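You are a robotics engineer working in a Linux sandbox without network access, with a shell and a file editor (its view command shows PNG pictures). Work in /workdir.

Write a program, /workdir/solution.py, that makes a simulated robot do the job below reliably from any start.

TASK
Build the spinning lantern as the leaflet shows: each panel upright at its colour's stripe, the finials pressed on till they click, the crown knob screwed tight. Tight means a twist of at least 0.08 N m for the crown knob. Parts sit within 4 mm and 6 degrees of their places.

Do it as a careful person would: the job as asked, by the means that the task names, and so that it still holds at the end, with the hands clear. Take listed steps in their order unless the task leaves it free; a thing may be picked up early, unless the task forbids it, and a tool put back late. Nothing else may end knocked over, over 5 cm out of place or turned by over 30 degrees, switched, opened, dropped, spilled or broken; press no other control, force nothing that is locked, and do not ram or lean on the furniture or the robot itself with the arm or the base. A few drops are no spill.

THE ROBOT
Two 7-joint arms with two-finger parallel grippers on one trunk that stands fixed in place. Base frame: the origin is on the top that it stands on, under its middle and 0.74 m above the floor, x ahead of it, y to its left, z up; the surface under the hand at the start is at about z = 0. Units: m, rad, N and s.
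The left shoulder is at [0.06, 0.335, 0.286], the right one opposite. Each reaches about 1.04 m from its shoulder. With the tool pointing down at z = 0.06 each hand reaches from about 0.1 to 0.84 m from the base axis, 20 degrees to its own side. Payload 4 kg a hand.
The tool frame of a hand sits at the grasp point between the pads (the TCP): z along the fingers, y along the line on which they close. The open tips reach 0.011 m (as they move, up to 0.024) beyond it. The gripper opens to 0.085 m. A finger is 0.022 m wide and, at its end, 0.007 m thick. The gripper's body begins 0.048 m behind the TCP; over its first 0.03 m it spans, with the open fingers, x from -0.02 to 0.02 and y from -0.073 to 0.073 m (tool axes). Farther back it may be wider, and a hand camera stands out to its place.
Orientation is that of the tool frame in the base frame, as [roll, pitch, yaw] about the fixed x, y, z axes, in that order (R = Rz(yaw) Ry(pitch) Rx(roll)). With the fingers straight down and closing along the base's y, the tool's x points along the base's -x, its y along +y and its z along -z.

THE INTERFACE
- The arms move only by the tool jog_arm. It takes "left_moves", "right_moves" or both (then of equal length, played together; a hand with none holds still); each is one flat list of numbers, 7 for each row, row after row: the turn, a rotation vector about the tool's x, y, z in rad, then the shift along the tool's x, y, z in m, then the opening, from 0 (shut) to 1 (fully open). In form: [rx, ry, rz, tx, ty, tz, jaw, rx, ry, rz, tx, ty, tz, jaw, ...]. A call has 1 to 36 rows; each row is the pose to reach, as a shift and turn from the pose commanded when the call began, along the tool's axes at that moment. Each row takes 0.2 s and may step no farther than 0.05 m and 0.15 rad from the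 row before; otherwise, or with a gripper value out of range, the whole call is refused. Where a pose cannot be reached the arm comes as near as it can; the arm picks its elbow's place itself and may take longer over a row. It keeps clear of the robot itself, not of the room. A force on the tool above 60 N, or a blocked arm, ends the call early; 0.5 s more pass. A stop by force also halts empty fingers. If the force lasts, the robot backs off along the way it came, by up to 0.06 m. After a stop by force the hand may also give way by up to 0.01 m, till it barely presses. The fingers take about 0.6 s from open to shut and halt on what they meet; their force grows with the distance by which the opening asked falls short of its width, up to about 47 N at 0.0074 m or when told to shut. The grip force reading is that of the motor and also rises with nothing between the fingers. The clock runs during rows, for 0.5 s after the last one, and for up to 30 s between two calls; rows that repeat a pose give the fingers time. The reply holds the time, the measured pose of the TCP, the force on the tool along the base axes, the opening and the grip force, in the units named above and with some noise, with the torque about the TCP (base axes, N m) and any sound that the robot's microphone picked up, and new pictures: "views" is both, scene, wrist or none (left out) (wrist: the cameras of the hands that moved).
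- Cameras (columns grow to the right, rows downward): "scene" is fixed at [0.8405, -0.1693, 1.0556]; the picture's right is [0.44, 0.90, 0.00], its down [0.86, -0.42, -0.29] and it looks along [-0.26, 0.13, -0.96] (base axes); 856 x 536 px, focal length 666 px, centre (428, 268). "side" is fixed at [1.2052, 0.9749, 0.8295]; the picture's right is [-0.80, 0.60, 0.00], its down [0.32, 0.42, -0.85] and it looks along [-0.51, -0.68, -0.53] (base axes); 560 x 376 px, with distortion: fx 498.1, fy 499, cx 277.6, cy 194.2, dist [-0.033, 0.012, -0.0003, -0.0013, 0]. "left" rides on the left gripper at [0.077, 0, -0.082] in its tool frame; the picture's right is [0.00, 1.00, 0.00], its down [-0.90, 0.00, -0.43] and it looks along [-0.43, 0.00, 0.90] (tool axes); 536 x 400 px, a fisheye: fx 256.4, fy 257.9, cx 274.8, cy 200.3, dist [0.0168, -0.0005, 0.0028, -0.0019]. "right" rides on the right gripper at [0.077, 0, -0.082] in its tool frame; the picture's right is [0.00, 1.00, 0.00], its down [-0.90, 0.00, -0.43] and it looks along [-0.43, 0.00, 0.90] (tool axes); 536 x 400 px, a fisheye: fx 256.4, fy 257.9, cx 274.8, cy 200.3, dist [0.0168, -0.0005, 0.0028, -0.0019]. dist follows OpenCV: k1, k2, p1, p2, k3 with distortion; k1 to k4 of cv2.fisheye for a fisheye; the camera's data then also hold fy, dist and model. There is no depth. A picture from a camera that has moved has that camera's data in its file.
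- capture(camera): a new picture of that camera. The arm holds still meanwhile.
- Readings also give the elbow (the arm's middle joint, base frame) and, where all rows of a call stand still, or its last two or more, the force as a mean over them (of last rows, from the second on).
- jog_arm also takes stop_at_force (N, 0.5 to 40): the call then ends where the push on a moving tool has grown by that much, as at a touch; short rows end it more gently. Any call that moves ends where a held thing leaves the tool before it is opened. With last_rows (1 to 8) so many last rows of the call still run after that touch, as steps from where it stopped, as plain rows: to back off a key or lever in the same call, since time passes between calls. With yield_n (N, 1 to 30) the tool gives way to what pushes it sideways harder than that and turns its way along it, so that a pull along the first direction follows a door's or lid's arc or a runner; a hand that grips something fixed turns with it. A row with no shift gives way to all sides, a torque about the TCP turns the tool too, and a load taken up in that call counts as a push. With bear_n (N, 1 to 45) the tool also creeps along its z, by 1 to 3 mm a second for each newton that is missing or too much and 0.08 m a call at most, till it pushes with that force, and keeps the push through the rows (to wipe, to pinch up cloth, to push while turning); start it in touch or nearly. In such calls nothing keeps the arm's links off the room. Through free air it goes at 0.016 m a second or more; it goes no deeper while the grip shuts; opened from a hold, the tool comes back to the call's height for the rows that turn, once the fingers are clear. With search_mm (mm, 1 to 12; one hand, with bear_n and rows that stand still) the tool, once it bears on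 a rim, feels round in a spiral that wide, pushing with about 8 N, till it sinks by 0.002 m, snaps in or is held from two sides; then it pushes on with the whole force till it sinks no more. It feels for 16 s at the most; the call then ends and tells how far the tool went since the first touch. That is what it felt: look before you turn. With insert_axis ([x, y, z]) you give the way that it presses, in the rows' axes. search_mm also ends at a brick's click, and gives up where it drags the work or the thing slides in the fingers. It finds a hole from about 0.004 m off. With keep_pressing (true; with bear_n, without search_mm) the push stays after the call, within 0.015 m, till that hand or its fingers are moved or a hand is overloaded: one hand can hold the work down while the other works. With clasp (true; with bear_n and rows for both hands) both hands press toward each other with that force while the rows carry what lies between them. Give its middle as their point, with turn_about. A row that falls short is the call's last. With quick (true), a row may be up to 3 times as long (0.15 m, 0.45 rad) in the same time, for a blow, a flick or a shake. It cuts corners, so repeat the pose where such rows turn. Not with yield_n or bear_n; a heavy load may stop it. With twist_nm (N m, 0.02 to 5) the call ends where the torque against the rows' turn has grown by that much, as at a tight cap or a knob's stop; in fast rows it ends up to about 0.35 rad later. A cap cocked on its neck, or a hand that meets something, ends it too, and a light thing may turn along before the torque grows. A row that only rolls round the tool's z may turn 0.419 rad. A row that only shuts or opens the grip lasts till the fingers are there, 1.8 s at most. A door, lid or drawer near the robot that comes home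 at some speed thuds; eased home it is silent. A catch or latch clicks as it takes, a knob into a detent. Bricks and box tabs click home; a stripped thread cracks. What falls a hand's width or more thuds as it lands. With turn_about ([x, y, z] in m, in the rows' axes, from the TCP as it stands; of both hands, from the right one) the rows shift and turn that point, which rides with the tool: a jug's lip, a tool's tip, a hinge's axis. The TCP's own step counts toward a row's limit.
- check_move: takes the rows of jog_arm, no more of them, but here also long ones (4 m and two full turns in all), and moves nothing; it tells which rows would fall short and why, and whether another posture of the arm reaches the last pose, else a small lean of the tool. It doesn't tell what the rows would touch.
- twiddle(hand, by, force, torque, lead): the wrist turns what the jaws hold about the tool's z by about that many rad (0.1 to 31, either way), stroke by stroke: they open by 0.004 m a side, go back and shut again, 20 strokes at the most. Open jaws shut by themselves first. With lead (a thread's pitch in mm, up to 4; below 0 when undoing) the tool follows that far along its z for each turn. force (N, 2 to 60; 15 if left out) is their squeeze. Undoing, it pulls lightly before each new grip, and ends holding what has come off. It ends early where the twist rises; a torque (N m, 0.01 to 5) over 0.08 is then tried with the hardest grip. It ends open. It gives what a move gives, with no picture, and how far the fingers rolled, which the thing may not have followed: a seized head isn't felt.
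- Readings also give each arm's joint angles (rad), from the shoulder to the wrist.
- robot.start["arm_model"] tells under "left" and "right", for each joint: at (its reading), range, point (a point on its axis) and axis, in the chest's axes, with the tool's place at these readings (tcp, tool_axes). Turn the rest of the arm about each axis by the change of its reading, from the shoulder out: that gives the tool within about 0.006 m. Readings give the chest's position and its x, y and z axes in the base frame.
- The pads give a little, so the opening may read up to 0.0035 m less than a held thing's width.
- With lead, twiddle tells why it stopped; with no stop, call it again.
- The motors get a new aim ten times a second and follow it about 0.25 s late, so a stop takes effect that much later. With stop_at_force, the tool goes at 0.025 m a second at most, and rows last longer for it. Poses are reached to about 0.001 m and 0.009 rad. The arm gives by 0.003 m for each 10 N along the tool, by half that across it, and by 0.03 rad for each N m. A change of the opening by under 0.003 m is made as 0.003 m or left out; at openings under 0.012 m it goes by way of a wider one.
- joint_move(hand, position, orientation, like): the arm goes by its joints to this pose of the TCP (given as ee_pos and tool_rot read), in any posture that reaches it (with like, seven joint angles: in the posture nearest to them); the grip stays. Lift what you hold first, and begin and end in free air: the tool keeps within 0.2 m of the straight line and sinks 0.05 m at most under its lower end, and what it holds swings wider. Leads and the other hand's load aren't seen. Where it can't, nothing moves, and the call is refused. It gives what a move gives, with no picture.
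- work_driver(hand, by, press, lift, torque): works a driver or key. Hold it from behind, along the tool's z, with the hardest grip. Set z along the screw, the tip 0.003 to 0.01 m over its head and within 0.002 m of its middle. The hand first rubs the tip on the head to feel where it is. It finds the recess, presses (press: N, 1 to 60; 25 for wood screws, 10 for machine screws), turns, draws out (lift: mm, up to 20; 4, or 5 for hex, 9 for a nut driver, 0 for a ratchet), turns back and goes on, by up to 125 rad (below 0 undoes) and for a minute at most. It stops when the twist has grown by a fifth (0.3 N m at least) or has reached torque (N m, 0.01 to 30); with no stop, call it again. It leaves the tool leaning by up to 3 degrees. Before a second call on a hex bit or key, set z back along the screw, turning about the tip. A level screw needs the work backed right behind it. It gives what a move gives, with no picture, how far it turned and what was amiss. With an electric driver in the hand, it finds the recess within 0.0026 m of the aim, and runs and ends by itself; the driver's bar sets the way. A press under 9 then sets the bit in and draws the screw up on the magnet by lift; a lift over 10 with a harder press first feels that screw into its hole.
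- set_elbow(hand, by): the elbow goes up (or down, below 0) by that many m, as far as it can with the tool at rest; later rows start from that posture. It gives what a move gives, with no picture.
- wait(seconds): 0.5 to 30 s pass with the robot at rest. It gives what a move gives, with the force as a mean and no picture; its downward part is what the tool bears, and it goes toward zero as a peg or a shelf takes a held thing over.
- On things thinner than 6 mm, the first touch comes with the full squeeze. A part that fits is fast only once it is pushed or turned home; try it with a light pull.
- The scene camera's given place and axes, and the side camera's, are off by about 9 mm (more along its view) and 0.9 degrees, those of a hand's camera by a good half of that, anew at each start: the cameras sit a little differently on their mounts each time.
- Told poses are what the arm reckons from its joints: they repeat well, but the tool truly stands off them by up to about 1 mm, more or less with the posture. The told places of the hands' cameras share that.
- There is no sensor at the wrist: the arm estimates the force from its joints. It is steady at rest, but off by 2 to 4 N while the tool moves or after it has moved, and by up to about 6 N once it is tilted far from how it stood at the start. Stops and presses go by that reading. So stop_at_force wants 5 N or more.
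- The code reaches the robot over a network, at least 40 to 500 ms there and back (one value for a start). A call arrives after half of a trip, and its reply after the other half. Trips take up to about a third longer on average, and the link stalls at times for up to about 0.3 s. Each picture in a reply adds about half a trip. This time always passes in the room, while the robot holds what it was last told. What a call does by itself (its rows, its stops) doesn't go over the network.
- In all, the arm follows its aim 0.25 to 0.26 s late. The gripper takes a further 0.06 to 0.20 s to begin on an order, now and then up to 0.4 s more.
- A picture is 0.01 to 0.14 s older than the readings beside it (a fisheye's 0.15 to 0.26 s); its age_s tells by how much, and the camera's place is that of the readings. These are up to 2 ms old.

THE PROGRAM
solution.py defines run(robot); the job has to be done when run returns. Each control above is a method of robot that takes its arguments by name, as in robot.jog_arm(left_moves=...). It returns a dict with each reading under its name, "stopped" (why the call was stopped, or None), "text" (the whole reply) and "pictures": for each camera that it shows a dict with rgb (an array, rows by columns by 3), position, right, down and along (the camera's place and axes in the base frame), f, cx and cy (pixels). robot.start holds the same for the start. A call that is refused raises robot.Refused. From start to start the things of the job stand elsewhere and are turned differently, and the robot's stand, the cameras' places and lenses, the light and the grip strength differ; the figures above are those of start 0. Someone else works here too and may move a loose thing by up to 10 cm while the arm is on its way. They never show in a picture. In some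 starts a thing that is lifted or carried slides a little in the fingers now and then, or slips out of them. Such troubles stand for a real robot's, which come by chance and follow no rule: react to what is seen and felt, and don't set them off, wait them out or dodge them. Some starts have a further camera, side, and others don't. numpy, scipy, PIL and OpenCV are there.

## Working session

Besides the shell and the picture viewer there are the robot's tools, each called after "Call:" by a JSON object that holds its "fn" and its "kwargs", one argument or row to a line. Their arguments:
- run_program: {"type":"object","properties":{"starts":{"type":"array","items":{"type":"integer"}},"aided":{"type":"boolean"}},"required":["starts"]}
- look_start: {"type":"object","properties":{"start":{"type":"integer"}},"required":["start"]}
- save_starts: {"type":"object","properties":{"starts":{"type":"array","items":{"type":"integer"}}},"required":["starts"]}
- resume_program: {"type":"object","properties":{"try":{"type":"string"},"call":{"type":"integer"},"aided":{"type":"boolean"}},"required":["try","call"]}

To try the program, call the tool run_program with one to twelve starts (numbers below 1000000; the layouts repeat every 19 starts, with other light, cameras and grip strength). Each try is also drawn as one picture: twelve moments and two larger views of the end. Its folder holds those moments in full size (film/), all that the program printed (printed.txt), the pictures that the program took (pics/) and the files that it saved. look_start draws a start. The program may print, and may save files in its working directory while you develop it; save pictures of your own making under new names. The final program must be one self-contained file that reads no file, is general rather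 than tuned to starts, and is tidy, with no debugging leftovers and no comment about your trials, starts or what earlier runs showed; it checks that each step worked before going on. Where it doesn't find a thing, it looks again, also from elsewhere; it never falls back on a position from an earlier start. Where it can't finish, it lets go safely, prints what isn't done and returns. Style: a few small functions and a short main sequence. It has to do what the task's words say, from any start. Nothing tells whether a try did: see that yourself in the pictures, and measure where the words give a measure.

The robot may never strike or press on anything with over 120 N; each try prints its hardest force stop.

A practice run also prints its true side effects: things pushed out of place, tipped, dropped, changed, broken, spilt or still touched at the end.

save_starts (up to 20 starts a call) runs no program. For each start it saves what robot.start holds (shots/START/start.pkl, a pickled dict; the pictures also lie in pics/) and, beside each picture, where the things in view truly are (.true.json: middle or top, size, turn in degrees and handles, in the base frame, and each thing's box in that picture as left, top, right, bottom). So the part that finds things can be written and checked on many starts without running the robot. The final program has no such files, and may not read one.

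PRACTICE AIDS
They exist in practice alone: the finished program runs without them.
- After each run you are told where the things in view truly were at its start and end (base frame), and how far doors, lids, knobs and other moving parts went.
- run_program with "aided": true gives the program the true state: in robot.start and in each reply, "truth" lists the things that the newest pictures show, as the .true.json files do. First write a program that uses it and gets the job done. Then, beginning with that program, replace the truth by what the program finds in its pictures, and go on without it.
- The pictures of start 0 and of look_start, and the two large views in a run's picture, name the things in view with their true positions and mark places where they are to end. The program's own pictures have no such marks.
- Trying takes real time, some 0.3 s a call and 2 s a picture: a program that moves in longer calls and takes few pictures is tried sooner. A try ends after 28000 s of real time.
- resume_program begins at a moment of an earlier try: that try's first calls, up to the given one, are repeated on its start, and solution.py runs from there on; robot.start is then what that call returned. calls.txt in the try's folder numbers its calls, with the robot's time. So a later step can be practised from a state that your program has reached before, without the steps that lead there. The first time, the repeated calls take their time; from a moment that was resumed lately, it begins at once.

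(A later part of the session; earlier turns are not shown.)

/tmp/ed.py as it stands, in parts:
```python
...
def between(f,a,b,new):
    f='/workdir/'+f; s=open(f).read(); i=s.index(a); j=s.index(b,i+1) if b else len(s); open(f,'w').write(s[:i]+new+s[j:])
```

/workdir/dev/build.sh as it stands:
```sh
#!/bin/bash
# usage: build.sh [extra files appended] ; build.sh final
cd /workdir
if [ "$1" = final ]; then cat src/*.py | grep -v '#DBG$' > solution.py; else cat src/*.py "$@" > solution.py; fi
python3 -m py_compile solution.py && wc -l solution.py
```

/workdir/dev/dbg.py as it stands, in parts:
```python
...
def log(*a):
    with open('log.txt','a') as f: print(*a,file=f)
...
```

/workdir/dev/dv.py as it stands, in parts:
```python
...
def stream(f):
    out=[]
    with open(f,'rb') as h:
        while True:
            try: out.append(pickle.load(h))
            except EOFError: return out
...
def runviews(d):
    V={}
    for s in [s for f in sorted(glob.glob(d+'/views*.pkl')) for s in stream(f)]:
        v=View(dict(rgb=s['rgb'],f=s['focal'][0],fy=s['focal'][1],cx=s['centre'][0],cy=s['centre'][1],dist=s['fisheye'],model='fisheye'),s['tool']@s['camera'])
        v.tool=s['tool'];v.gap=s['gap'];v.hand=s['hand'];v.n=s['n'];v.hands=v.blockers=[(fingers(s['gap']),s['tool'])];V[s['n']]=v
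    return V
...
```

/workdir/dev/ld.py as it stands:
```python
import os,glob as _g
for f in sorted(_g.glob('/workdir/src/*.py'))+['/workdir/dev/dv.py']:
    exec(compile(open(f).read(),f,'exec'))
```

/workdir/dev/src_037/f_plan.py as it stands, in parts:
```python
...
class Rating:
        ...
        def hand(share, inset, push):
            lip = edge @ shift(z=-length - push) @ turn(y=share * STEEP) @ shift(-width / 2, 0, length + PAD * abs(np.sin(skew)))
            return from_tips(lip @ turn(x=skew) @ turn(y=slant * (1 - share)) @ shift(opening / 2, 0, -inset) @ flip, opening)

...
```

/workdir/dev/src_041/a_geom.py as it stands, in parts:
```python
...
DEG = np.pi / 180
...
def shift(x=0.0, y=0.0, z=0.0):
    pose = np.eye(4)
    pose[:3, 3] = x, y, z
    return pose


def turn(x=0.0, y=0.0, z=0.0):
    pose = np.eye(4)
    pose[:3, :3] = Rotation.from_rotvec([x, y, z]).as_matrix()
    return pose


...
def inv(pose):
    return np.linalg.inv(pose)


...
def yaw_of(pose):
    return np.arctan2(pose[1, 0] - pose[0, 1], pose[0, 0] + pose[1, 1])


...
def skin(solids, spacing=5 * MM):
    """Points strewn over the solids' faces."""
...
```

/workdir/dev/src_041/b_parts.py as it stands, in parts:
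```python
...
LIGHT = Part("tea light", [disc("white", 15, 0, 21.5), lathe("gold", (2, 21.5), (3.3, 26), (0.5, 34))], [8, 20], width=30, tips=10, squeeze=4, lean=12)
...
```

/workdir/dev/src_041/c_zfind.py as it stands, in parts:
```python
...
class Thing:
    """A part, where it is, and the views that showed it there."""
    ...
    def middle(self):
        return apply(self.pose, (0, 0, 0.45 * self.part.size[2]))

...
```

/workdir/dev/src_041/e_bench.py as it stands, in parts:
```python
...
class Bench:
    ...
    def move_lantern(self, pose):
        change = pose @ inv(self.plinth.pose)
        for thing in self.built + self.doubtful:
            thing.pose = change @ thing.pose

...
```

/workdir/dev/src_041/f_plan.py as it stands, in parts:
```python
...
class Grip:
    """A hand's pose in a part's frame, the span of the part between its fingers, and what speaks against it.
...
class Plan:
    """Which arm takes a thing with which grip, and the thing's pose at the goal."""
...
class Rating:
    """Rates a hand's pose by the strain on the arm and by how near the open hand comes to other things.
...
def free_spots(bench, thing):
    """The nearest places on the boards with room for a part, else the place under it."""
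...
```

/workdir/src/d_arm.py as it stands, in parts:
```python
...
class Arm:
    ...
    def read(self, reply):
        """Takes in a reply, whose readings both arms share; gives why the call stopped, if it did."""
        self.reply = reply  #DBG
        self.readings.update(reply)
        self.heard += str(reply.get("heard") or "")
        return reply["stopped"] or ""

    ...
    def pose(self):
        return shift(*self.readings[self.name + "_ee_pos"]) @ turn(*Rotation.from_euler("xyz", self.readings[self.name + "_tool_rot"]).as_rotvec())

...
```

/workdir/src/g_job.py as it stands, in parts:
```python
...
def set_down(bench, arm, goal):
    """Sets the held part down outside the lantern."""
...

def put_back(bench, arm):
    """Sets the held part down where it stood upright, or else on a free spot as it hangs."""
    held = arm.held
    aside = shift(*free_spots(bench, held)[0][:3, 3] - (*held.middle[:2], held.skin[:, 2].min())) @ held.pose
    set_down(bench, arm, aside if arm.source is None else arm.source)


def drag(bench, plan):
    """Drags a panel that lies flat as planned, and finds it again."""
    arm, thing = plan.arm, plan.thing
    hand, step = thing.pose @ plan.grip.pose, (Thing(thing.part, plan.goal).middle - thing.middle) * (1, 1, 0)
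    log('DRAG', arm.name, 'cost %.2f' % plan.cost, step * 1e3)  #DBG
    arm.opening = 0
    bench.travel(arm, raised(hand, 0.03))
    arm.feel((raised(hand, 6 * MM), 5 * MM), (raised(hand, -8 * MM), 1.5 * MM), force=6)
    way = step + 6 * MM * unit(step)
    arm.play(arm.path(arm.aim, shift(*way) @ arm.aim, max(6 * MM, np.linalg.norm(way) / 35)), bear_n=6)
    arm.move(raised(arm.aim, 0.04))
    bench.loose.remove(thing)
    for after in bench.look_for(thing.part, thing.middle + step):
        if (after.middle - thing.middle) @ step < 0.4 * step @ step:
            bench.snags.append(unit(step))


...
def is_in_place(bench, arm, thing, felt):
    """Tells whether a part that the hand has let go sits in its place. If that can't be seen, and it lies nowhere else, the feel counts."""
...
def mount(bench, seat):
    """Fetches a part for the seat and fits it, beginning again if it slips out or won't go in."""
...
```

```bash
cd /workdir; sed -n 36,125p src/d_arm.py; python3 - <<'EOF'
exec(open('/workdir/dev/ld.py').read())
d='/workdir/runs/043_start127'; V=runviews(d); F=stream(d+'/fits.pkl')
f=[f for f in F if f['label']=='load' and f['n']==29][0]
load=inv(V[29].tool)@f['start']
pl=[f for f in F if f['label']=='lantern' and f['n']==58][0]['pose']
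open('/workdir/dev/x_cock.py','w').write('''
LOAD=np.array(%r); PL=np.array(%r); GOAL=np.array(%r)
def build(bench):
    global pick
    arm=[a for a in bench.arms if a.name=='right'][0]; arm.aim=arm.pose; seat=bench.seats[1]
    bench.loose=[t for t in bench.loose if t.part is not LIGHT]; arm.span=LIGHT.width
    if arm.gap<0.035:
        arm.load=Thing(LIGHT,LOAD); arm.opening=LIGHT.width-LIGHT.squeeze; arm.source=None; old=pick; bench.carrier=arm
        def once(bench,part,goal):
            global pick
            pick=old; return Plan(0,arm,None,None,goal@turn(z=yaw_of(inv(goal)@GOAL)))
        pick=once; mount(bench,seat)
    else:
        arm.opening=arm.gap; bench.move_lantern(PL)
        ok=is_in_place(bench,arm,Thing(LIGHT,bench.plinth.pose@seat.pose),True); log('IN PLACE',ok)
        if not ok: mount(bench,seat)
'''%(load.tolist(),pl.tolist(),f['start'].tolist()))
EOF
grep -n "carrier" src/e_bench.py; dev/resume.sh runs/043_start127 1 dev/x_cock.py; cat /tmp/q6.out
```

```text
    """One arm with its gripper and camera.

    aim is the pose that it was last told and bound how far to the right its wrist may go. Its load is given in the tool frame;
    span is how much of it lies between the fingers, and source where it stood."""

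    def __init__(self, robot, name, readings):
        self.robot, self.name, self.readings = robot, name, readings
        self.side = 1 if name == "left" else -1
        self.shoulder = np.array([0.06, 0.335 * self.side, 0.286])
        self.rest, self.bound = hand_pose((0.34, 0.36 * self.side, 0.36), np.pi), -0.4
        self.aim, self.opening, self.camera, self.heard = self.pose, WIDEST, MOUNT, ""
        self.load, self.span, self.source = None, 0, None

    def read(self, reply):
        """Takes in a reply, whose readings both arms share; gives why the call stopped, if it did."""
        self.reply = reply  #DBG
        self.readings.update(reply)
        self.heard += str(reply.get("heard") or "")
        return reply["stopped"] or ""

    @property
    def pose(self):
        return shift(*self.readings[self.name + "_ee_pos"]) @ turn(*Rotation.from_euler("xyz", self.readings[self.name + "_tool_rot"]).as_rotvec())

    @property
    def gap(self):
        return self.readings[self.name + "_finger_gap"]

    @property
    def held(self):
        """The load where it is now."""
        return Thing(self.load.part, self.pose @ self.load.pose)

    @property
    def swivel(self):
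        """How far the elbow has swung out of the upright plane through shoulder and wrist."""
        span = unit(apply(self.pose, (0, 0, -WRIST)) - self.shoulder)
        left, elbow = unit(np.cross(UP, span)), self.readings[self.name + "_elbow"] - self.shoulder
        return np.arctan2(elbow @ left, elbow @ np.cross(span, left))

    def posture(self, pose):
        """With the elbow up: the wrist's distance and bearing from the shoulder, its bend, and its twist from mid-travel.

        Near half a turn, the last joint's reading tells which way round the wrist is twisted."""
        span = apply(pose, (0, 0, -WRIST)) - self.shoulder
        stretch, bearing = np.linalg.norm(span), np.arctan2(span[1], span[0])
        slope = np.arcsin(span[2] / stretch) - np.arccos(np.clip((stretch ** 2 + FOREARM ** 2 - UPPER_ARM ** 2) / (2 * stretch * FOREARM), -1, 1))
        forearm = np.array([np.cos(bearing), np.sin(bearing), np.tan(slope)]) * np.cos(slope) @ pose[:3, :3]
        wound = -0.35 * self.side * np.sign(self.readings[self.name + "_joint angles"][6])
        return stretch, bearing, np.arccos(np.clip(forearm[2], -1, 1)), wound + wrap(np.arctan2(forearm[1], forearm[0]) - wound)

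    def strain(self, pose):
        """0 for an easy pose, 10 and more for one at the arm's limits or out of bounds; twisting swings the elbow out."""
        stretch, _, bend, twist = self.posture(pose)
        return (np.interp(stretch, (0.35, 0.42, 0.66, 0.7, 0.722, 0.735, 0.9), (10, 0, 0, 0.3, 1.5, 10, 50))
                + np.interp(bend, (0.25, 0.5, 1.8, 1.95, 2.05), (10, 0, 0, 1, 10))
                + np.interp(abs(twist), (0, 1.6, 2.3, 2.55, 2.7), (0, 0.05, 0.25, 1, 10))
                + np.interp(self.bound - apply(pose, (0, 0, -WRIST))[1] + 0.1 * max(0, twist), (-0.07, 0, 0.04), (0, 0.6, 10)))

    def drawn_in(self, pose, distance):
        return shift(*unit((self.shoulder - pose[:3, 3])[:2]) * distance) @ pose

    def play(self, poses, **options):
        """Runs through the poses; tells whether it stopped early."""
        rows = [np.r_[to_six(inv(self.aim) @ pose)[[3, 4, 5, 0, 1, 2]], self.opening / WIDEST] for pose in poses]
        reason = self.read(self.robot.jog_arm(**{self.name + "_moves": np.concatenate(rows).tolist()}, **options))
        miss = to_six(inv(poses[-1]) @ self.pose)
        stopped = bool(reason) or np.linalg.norm(miss[:3]) > 12 * MM or np.linalg.norm(miss[3:]) > 4 * DEG
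        if "row's line" in reason:
            line = [pose for first, last in zip([self.aim] + poses, poses) for pose in self.path(first, last, 0.3 * MM)]
            self.aim = min(line, key=lambda pose: np.linalg.norm((pose - self.pose)[:3, 3]))
        else:
            self.aim = self.pose if stopped else poses[-1]
        st(self, 'play%d %s' % (len(poses), {k: v for k, v in options.items() if k != 'insert_axis'} or ''), stopped and not reason)  #DBG
        return stopped

    def path(self, start, goal, step):
        """Poses along a straight line, with the wrist turning the way that stays within its travel."""
        change = np.subtract(self.posture(upright(goal)), self.posture(upright(start)))
        yaw = change[1] + change[3]
        lean = to_six(inv(start) @ turn(z=-yaw) @ goal)[3:]
        line = goal[:3, 3] - start[:3, 3]
        count = int(max(np.linalg.norm(line) / step, (abs(yaw) + np.linalg.norm(lean)) / 0.145)) + 1
        poses = []
        for part in np.arange(1, count + 1) / count:
            poses.append(turn(z=yaw * part) @ start @ turn(*lean * part))
            poses[-1][:3, 3] = start[:3, 3] + line * part
        return poses

    def through(self, goals, step):
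83:    def carrier(self):
1959 solution.py
STEP 1 tea light call 97 cpu 31 wall 233
```

Call:
{"fn": "resume_program", "kwargs": {
  "try": "043_start127",
  "call": 125
}}

```text
start 127: the program ran to its end; ended at 251 s after 8 calls; force stops 0; side effects: none; picture: runs/045_start127/film.png
truly, at the start (base frame, m): lantern plinth middle [0.568, 0.111, 0.013], turned 165.0 degrees; battery tea light middle [0.704, -0.277, 0.016], turned -13.0 degrees; battery tea light middle [0.705, -0.21, 0.016], turned 71.0 degrees; lantern spindle middle [0.565, 0.27, 0.068], turned 90.0 degrees; picture drum middle [0.632, -0.064, 0.028], turned 90.0 degrees; vane wheel middle [0.487, -0.09, 0.018], turned 90.0 degrees; grooved post middle [0.669, 0.27, 0.082], turned 90.0 degrees; grooved post middle [0.617, 0.27, 0.082], turned 90.0 degrees; grooved post middle [0.513, 0.27, 0.082], turned 90.0 degrees; grooved post middle [0.461, 0.27, 0.082], turned 90.0 degrees; red lantern panel middle [0.65, -0.225, 0.061], turned 90.0 degrees; yellow lantern panel middle [0.592, -0.225, 0.061], turned 90.0 degrees; green lantern panel middle [0.534, -0.225, 0.061], turned 90.0 degrees; blue lantern panel middle [0.476, -0.225, 0.061], turned 90.0 degrees; roof frame middle [0.456, 0.472, 0.023], turned -159.0 degrees; corner finial middle [0.67, 0.33, 0.019], turned 90.0 degrees
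truly, at the end (base frame, m): lantern plinth middle [0.568, 0.111, 0.013], turned 165.0 degrees; battery tea light middle [0.541, 0.118, 0.029], turned 29.0 degrees; battery tea light middle [0.584, -0.132, 0.019], turned 3.0 degrees; lantern spindle middle [0.565, 0.27, 0.068], turned 90.0 degrees; picture drum middle [0.632, -0.064, 0.028], turned 90.0 degrees; vane wheel middle [0.487, -0.09, 0.018], turned 90.0 degrees; grooved post middle [0.669, 0.27, 0.082], turned 90.0 degrees; grooved post middle [0.617, 0.27, 0.082], turned 90.0 degrees; grooved post middle [0.513, 0.27, 0.082], turned 90.0 degrees; grooved post middle [0.461, 0.27, 0.082], turned 90.0 degrees; red lantern panel middle [0.65, -0.225, 0.061], turned 90.0 degrees; yellow lantern panel middle [0.592, -0.225, 0.061], turned 90.0 degrees; green lantern panel middle [0.533, -0.234, 0.06], turned 90.0 degrees; blue lantern panel middle [0.476, -0.225, 0.061], turned 90.0 degrees; roof frame middle [0.456, 0.472, 0.023], turned -159.0 degrees; corner finial middle [0.67, 0.33, 0.019], turned 90.0 degrees
py", line 1938, in run
    try: job(bench)
         ~~~^^^^^^^
  File "solution.py", line 1951, in build
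    arm.load=Thing(LIGHT,LOAD); arm.opening=LIGHT.width-LIGHT.squeeze; arm.source=None; old=pick; bench.carrier=arm
                                                                                                  ^^^^^^^^^^^^^
AttributeError: property 'carrier' of 'Bench' object has no setter
```

Call:
{"fn": "resume_program", "kwargs": {
  "try": "043_start127",
  "call": 302
}}

```text
start 127: the program ran to its end; ended at 585 s after 17 calls; force stops 0; side effects: none; picture: runs/046_start127/film.png
truly, at the start (base frame, m): lantern plinth middle [0.568, 0.111, 0.013], turned 165.0 degrees; battery tea light middle [0.704, -0.277, 0.016], turned -13.0 degrees; battery tea light middle [0.705, -0.21, 0.016], turned 71.0 degrees; lantern spindle middle [0.565, 0.27, 0.068], turned 90.0 degrees; picture drum middle [0.632, -0.064, 0.028], turned 90.0 degrees; vane wheel middle [0.487, -0.09, 0.018], turned 90.0 degrees; grooved post middle [0.669, 0.27, 0.082], turned 90.0 degrees; grooved post middle [0.617, 0.27, 0.082], turned 90.0 degrees; grooved post middle [0.513, 0.27, 0.082], turned 90.0 degrees; grooved post middle [0.461, 0.27, 0.082], turned 90.0 degrees; red lantern panel middle [0.65, -0.225, 0.061], turned 90.0 degrees; yellow lantern panel middle [0.592, -0.225, 0.061], turned 90.0 degrees; green lantern panel middle [0.534, -0.225, 0.061], turned 90.0 degrees; blue lantern panel middle [0.476, -0.225, 0.061], turned 90.0 degrees; roof frame middle [0.456, 0.472, 0.023], turned -159.0 degrees; corner finial middle [0.67, 0.33, 0.019], turned 90.0 degrees
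truly, at the end (base frame, m): lantern plinth middle [0.567, 0.108, 0.013], turned 164.0 degrees; battery tea light middle [0.541, 0.116, 0.029], turned 28.0 degrees; battery tea light middle [0.595, 0.101, 0.029], turned 78.0 degrees; lantern spindle middle [0.565, 0.27, 0.068], turned 90.0 degrees; picture drum middle [0.632, -0.064, 0.028], turned 90.0 degrees; vane wheel middle [0.487, -0.09, 0.018], turned 90.0 degrees; grooved post middle [0.669, 0.27, 0.082], turned 90.0 degrees; grooved post middle [0.617, 0.27, 0.082], turned 90.0 degrees; grooved post middle [0.513, 0.27, 0.082], turned 90.0 degrees; grooved post middle [0.461, 0.27, 0.082], turned 90.0 degrees; red lantern panel middle [0.65, -0.225, 0.061], turned 90.0 degrees; yellow lantern panel middle [0.592, -0.225, 0.061], turned 90.0 degrees; green lantern panel middle [0.534, -0.225, 0.061], turned 90.0 degrees; blue lantern panel middle [0.476, -0.225, 0.061], turned 90.0 degrees; roof frame middle [0.456, 0.472, 0.023], turned -159.0 degrees; corner finial middle [0.67, 0.33, 0.019], turned 90.0 degrees
```

```bash
cd /workdir; for d in runs/045_* runs/046_*; do echo == $d; cut -c1-170 $d/log.txt | grep -v '^    [lr] #' | grep -v 'fit lantern\|offsets\|^  view\|^found\|^calib' | head -50; done; cat /tmp/q6.out
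```

```text
== runs/045_start127
Traceback (most recent call last):
  File "solution.py", line 1938, in run
    try: job(bench)
         ~~~^^^^^^^
  File "solution.py", line 1951, in build
    arm.load=Thing(LIGHT,LOAD); arm.opening=LIGHT.width-LIGHT.squeeze; arm.source=None; old=pick; bench.carrier=arm
                                                                                                  ^^^^^^^^^^^^^
AttributeError: property 'carrier' of 'Bench' object has no setter

   stood at 2.8
END wall 272
== runs/046_start127
  fit placed tea light v26 sup 0.54/70 d [-1.0 0.1 0.4 | 0.0 -0.3 0.0] at [594.5 99.7 18.9 | 0.5 -0.1 163.9]
  ! cocked [-6.3 -0.1 4.4 | -0.3 15.0 -0.0] 0.8572494606677342
IN PLACE False
STEP 1 tea light call 98 cpu 1 wall 492
PICK tea light left cost 0.16 grip [-2.7 0.0 35.2 | 0.0 170.0 0.0] open 42 own 0.1 hold [-2.7 0.0 35.2 | 0.0 170.0 0.0] at [599.6 98.4 22.9 | -21.5 2.6 162.6] goal [593.5
  fit sight tea light v27 sup 0.80/75 d [0.4 -0.8 -0.0 | -0.2 -0.0 0.8] at [599.5 99.3 22.8 | -21.6 2.4 163.4]
  fit both tea light v27 sup 0.80/74 d [0.4 -0.8 -0.2 | -0.3 -0.0 1.0] at [599.5 99.3 22.6 | -21.6 2.3 163.6]
   supports 0.59 0.69
  fit load tea light v28 sup 0.58/71 d [-0.2 -0.5 1.0 | -0.1 0.6 0.0] at [562.8 83.6 70.7 | 0.3 0.5 -151.2]
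   in hand change [0.0 -0.5 -1.0 | 0.1 0.6 0.0]
   height 1.0 lateral [0.6558 0.1839]
  fit placed tea light v29 sup 0.65/78 d [0.1 -0.3 -0.7 | -0.1 0.2 0.0] at [593.0 100.9 17.1 | -0.4 -0.1 164.0]
END wall 539
('placed', 'light') 52 [-0.17 -0.15  0.12]
('placed', 'indle') 24 [-0.41 -0.4  -0.37]
('load', 'drum') 34 [-0.18 -0.18  0.14]
('placed', 'drum') 24 [-0.18 -0.18 -0.17]
('load', 'vane wheel') 24 [-0.17 -0.17 -0.16]
('placed', 'wheel') 24 [-0.16 -0.16 -0.16]
('placed', 'post') 96 [-0.47 -0.44 -0.37]
('placed', 'panel') 95 [-0.16 -0.15 -0.12]
('load', 'roof frame') 23 [-0.2  -0.19 -0.19]
('placed', 'frame') 23 [-0.17 -0.17 -0.17]
('placed', 'inial') 92 [-0.11 -0.09 -0.04]
```

```bash
cd /workdir; grep -n "def plan_fitting" -A14 src/f_plan.py; grep -H "fit load drum" runs/040_*/log.txt runs/033_*/log.txt | awk '{print $1,$5,$7}' | awk '{split($3,a,"/"); if (a[1]<0.6) print}'; grep -n "def relief" -A22 src/e_bench.py
```

```text
255:def plan_fitting(bench, arm, goal):
256-    """How well the part in a hand can be brought to the goal as it is held."""
257-    part, grip, rate = arm.load.part, Grip(inv(arm.load.pose), arm.span), Rating(bench, arm.held, CARRY)
258-    depth = part.size[2] - apply(grip.pose, (0, 0, finger_reach(arm.span)))[2]
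259-    cost = AWKWARD * (depth < 12 * MM or tilt_of(grip.pose @ DOWN) > 43 * DEG)
260-    goals = [goal @ turn(z=yaw) for yaw in np.arange(0, 6.2, part.period or 15 * DEG)]
261-    return cheapest(Plan(cost + rate(arm, goal, grip), arm, arm.held, grip, goal) for goal in goals)
262-
263-
264-def plan_handover(bench, giver, goal, meetings=None):
265-    """The other hand's grip on a held part, if it can be one that suits the goal, and the part's pose as it changes hands."""
266-    taker, held, rate = bench.other(giver), giver.held, Rating(bench, giver.held, 0)
267-    own, at_goal = Grip(inv(giver.load.pose), giver.span), Rating(bench, held, CARRY)
268-    options = [(AWKWARD + grip.cost, grip) for grip in makeshift_grips(held)]
269-    for _, grips in grip_sets(held.part):
runs/033_start99/log.txt: v33 0.48/372
runs/033_start99/log.txt: v34 0.48/372
99:    def relief(self, margin, without=()):
100-        """The height of everything over each spot, widened by the margin. Till they are found, parts may stand anywhere."""
101-        heights = np.maximum(self.ground, 0 if self.built else 0.155)
102-        for thing in self.loose + self.built + self.doubtful:
103-            if thing not in without:
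104-                np.maximum.at(heights, cells(thing.skin), thing.skin[:, 2])
105-        size = 2 * round(margin / CELL) + 1
106-        return cv2.dilate(heights, cv2.getStructuringElement(cv2.MORPH_ELLIPSE, (size, size)))
107-
108-    def update(self, thing, pose):
109-        """Notes a loose thing's pose, set down on what is under it if it is nearly there."""
110-        thing.pose, lowest = pose, apply(pose, thing.part.bulk.points)[:, 2].min()
111-        error = lowest - (BOARD if lowest > BOARD / 2 else 0)
112-        if abs(error) < 3 * MM and (is_tumbled(thing.part, pose) or not thing.part.racked):
113-            thing.pose = raised(pose, -error)
114-        if lies_flat(thing, 25):
115-            resting = laid(thing, self.relief(0, [thing]))
116-            if np.abs(apply(resting, thing.part.skin) - apply(pose, thing.part.skin)).max() < 8 * MM:
117-                thing.pose = resting
118-
119-    def way(self, arm, goal):
120-        """Corners up, across and down to the goal, or to as near over it as is safe, even for a load that has slid in the fingers.
121-
```

```bash
cd /workdir; grep -B3 -A40 "^STEP 3 " runs/033_start99/log.txt | grep -v '^    [lr] #' | cut -c1-170 | head -40; python3 - <<'EOF'
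exec(open('/tmp/ed.py').read())
between('src/g_job.py','def put_back(','def drag(','''def put_back(bench, arm):
    """Sets the held part down where it stood upright, or else as it hangs, on the free spot with most room for the hand."""
    held, grip, rate = arm.held, Grip(inv(arm.load.pose), arm.span), Rating(bench, arm.held, 0.05)
    hanging = inv(shift(*held.middle[:2], held.skin[:, 2].min())) @ held.pose
    goals = [spot @ turn(z=yaw * DEG) @ hanging for spot in free_spots(bench, held) for yaw in range(0, 360, 30)]
    set_down(bench, arm, min(goals, key=lambda goal: rate(arm, goal, grip)) if arm.source is None else arm.source)


''')
EOF
sed -i 's/ old=pick; bench.carrier=arm/ old=pick/' dev/x_cock.py; dev/resume.sh runs/043_start127 1 dev/x_cock.py
```

```text
  fit lantern plinth v29 sup 0.97/251 d [0.2 -0.4 0.1 | -0.0 -0.0 -0.1] at [502.0 2.2 0.0 | 0.0 -0.0 178.6]
  fit placed spindle v28 sup 0.67/145 d [0.5 -0.4 -0.1 | -0.1 -0.3 0.0] at [501.7 2.2 8.3 | 0.5 -0.1 178.7]
  fit placed spindle v29 sup 0.67/145 d [0.5 -0.4 -0.1 | -0.1 -0.3 0.0] at [501.7 2.2 8.3 | 0.5 -0.1 178.7]
STEP 3 drum call 110 cpu 39 wall 466
PICK drum right cost 0.26 grip [0.0 0.0 27.7 | 178.5 23.5 -0.0] open 68 own 0.0 hold [0.0 0.0 27.7 | 178.5 23.5 -0.0] at [638.0 -43.9 0.6 | 0.4 -1.1 1.4] goal [502.2 1.8 
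  view 30 right
  fit sight drum v30 sup 0.88/265 d [-0.9 -1.0 -0.5 | -1.2 2.3 -1.1] at [637.1 -45.0 0.1 | -0.8 1.1 0.3]
  fit both drum v30 sup 0.84/695 d [-1.1 -0.9 -1.1 | -1.2 1.8 -2.1] at [636.9 -44.9 -0.5 | -0.8 0.7 -0.7]
  view 31 right
  fit lantern plinth v31 sup 0.98/390 d [-0.2 -0.2 0.0 | -0.0 -0.0 0.0] at [502.3 2.0 -0.1 | 0.0 0.0 178.7]
  view 32 left
  fit lantern plinth v32 sup 0.89/275 d [0.9 0.3 -0.1 | -0.0 -0.0 -0.1] at [501.5 1.7 -0.2 | 0.0 -0.0 178.5]
   supports 0.74 0.74
  fit load drum v31 sup 0.75/362 d [-1.1 -0.6 -1.6 | 0.5 0.7 -0.0] at [476.3 -23.0 163.0 | 0.1 0.8 28.6]
  fit load drum v32 sup 0.75/362 d [-1.1 -0.6 -1.6 | 0.5 0.7 -0.0] at [476.3 -23.0 163.0 | 0.1 0.8 28.6]
   in hand change [-1.0 0.5 1.6 | 0.6 -0.6 0.0]
  fit host spindle v31 sup 0.64/100 d [0.1 0.2 -0.0 | 0.2 -0.1 0.0] at [502.2 1.8 8.4 | 0.2 0.3 178.7]
  fit host spindle v32 sup 0.64/100 d [0.1 0.2 -0.0 | 0.2 -0.1 0.0] at [502.2 1.8 8.4 | 0.2 0.3 178.7]
   offsets [[0.2, 0.2, -0.0]]
   height 54.6 lateral [0.822 0.982]
  view 33 right
  fit lantern plinth v33 sup 0.97/303 d [0.0 0.2 0.2 | -0.0 -0.0 0.0] at [502.3 1.7 0.1 | 0.0 0.0 178.7]
  view 34 left
  fit lantern plinth v34 sup 0.89/231 d [0.7 -0.3 -0.2 | -0.0 0.0 -0.1] at [501.7 2.0 -0.1 | 0.0 -0.0 178.6]
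   supports 0.45 0.45
  fit load drum v33 sup 0.48/372 d [-0.8 -0.1 0.8 | -2.2 5.7 0.1] at [502.5 2.5 126.3 | -3.4 5.0 28.6]
  fit load drum v34 sup 0.48/372 d [-0.8 -0.1 0.8 | -2.2 5.7 0.1] at [502.5 2.5 126.3 | -3.4 5.0 28.6]
   in hand change [1.1 -0.3 -0.6 | -0.6 -6.1 -0.1]
  ! caught; now height 55.2
1960 solution.py
STEP 1 tea light call 97 cpu 31 wall 233
```

Call:
{"fn": "resume_program", "kwargs": {
  "try": "043_start127",
  "call": 125
}}

```text
start 127: the program ran to its end; ended at 251 s after 11 calls; force stops 0; side effects: none; picture: runs/047_start127/film.png
truly, at the start (base frame, m): lantern plinth middle [0.568, 0.111, 0.013], turned 165.0 degrees; battery tea light middle [0.704, -0.277, 0.016], turned -13.0 degrees; battery tea light middle [0.705, -0.21, 0.016], turned 71.0 degrees; lantern spindle middle [0.565, 0.27, 0.068], turned 90.0 degrees; picture drum middle [0.632, -0.064, 0.028], turned 90.0 degrees; vane wheel middle [0.487, -0.09, 0.018], turned 90.0 degrees; grooved post middle [0.669, 0.27, 0.082], turned 90.0 degrees; grooved post middle [0.617, 0.27, 0.082], turned 90.0 degrees; grooved post middle [0.513, 0.27, 0.082], turned 90.0 degrees; grooved post middle [0.461, 0.27, 0.082], turned 90.0 degrees; red lantern panel middle [0.65, -0.225, 0.061], turned 90.0 degrees; yellow lantern panel middle [0.592, -0.225, 0.061], turned 90.0 degrees; green lantern panel middle [0.534, -0.225, 0.061], turned 90.0 degrees; blue lantern panel middle [0.476, -0.225, 0.061], turned 90.0 degrees; roof frame middle [0.456, 0.472, 0.023], turned -159.0 degrees; corner finial middle [0.67, 0.33, 0.019], turned 90.0 degrees
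truly, at the end (base frame, m): lantern plinth middle [0.568, 0.111, 0.013], turned 165.0 degrees; battery tea light middle [0.541, 0.118, 0.029], turned 29.0 degrees; battery tea light middle [0.594, 0.104, 0.029], turned 5.0 degrees; lantern spindle middle [0.565, 0.27, 0.068], turned 90.0 degrees; picture drum middle [0.632, -0.064, 0.028], turned 90.0 degrees; vane wheel middle [0.487, -0.09, 0.018], turned 90.0 degrees; grooved post middle [0.669, 0.27, 0.082], turned 90.0 degrees; grooved post middle [0.617, 0.27, 0.082], turned 90.0 degrees; grooved post middle [0.513, 0.27, 0.082], turned 90.0 degrees; grooved post middle [0.461, 0.27, 0.082], turned 90.0 degrees; red lantern panel middle [0.65, -0.225, 0.061], turned 90.0 degrees; yellow lantern panel middle [0.592, -0.225, 0.061], turned 90.0 degrees; green lantern panel middle [0.534, -0.225, 0.061], turned 90.0 degrees; blue lantern panel middle [0.476, -0.225, 0.061], turned 90.0 degrees; roof frame middle [0.456, 0.472, 0.023], turned -159.0 degrees; corner finial middle [0.67, 0.33, 0.019], turned 90.0 degrees
```

```bash
cd /workdir; for d in runs/047_*; do echo == $d; cut -c1-170 $d/log.txt | grep -v '^    [lr] #' | grep -v 'fit lantern\|offsets\|^  view\|^found\|^calib' | head -50; done
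```

```text
== runs/047_start127
STEP 1 tea light call 97 cpu 1 wall 2
   supports 0.28 0.50
  fit load tea light v26 sup 0.51/90 d [3.9 3.8 -0.6 | 9.3 -10.1 -0.0] at [633.5 92.3 55.9 | 3.2 -13.8 -60.0]
   in hand change [0.0 0.1 1.2 | 0.5 -13.7 0.1]
   height -0.6 lateral [0.6354 0.2839]
  fit placed tea light v27 sup 0.66/87 d [0.5 -0.3 -0.8 | -0.1 -0.0 -0.0] at [594.1 103.7 17.3 | -0.0 -0.2 164.9]
END wall 35
```

```bash
cd /workdir; rm -rf dev/src_047; cp -r src dev/src_047; dev/build.sh dev/dbg.py; timeout 500 python3 dev/mock.py 16:50 9 2>&1 | tail -8 | cut -c1-200
```

```text
1943 solution.py
red panel cpu 8.8 sim 44
   cpu 0.35   watch right [470. -99. 246.] strain 0.00 room 75 along 0.98 wrist y -0.27
roof frame cpu 12.2 sim 35
finial cpu 4.8 sim 36
finial cpu 4.7 sim 35
finial cpu 5.2 sim 60
finial cpu 5.4 sim 78
crown knob cpu 4.4 sim 72
```

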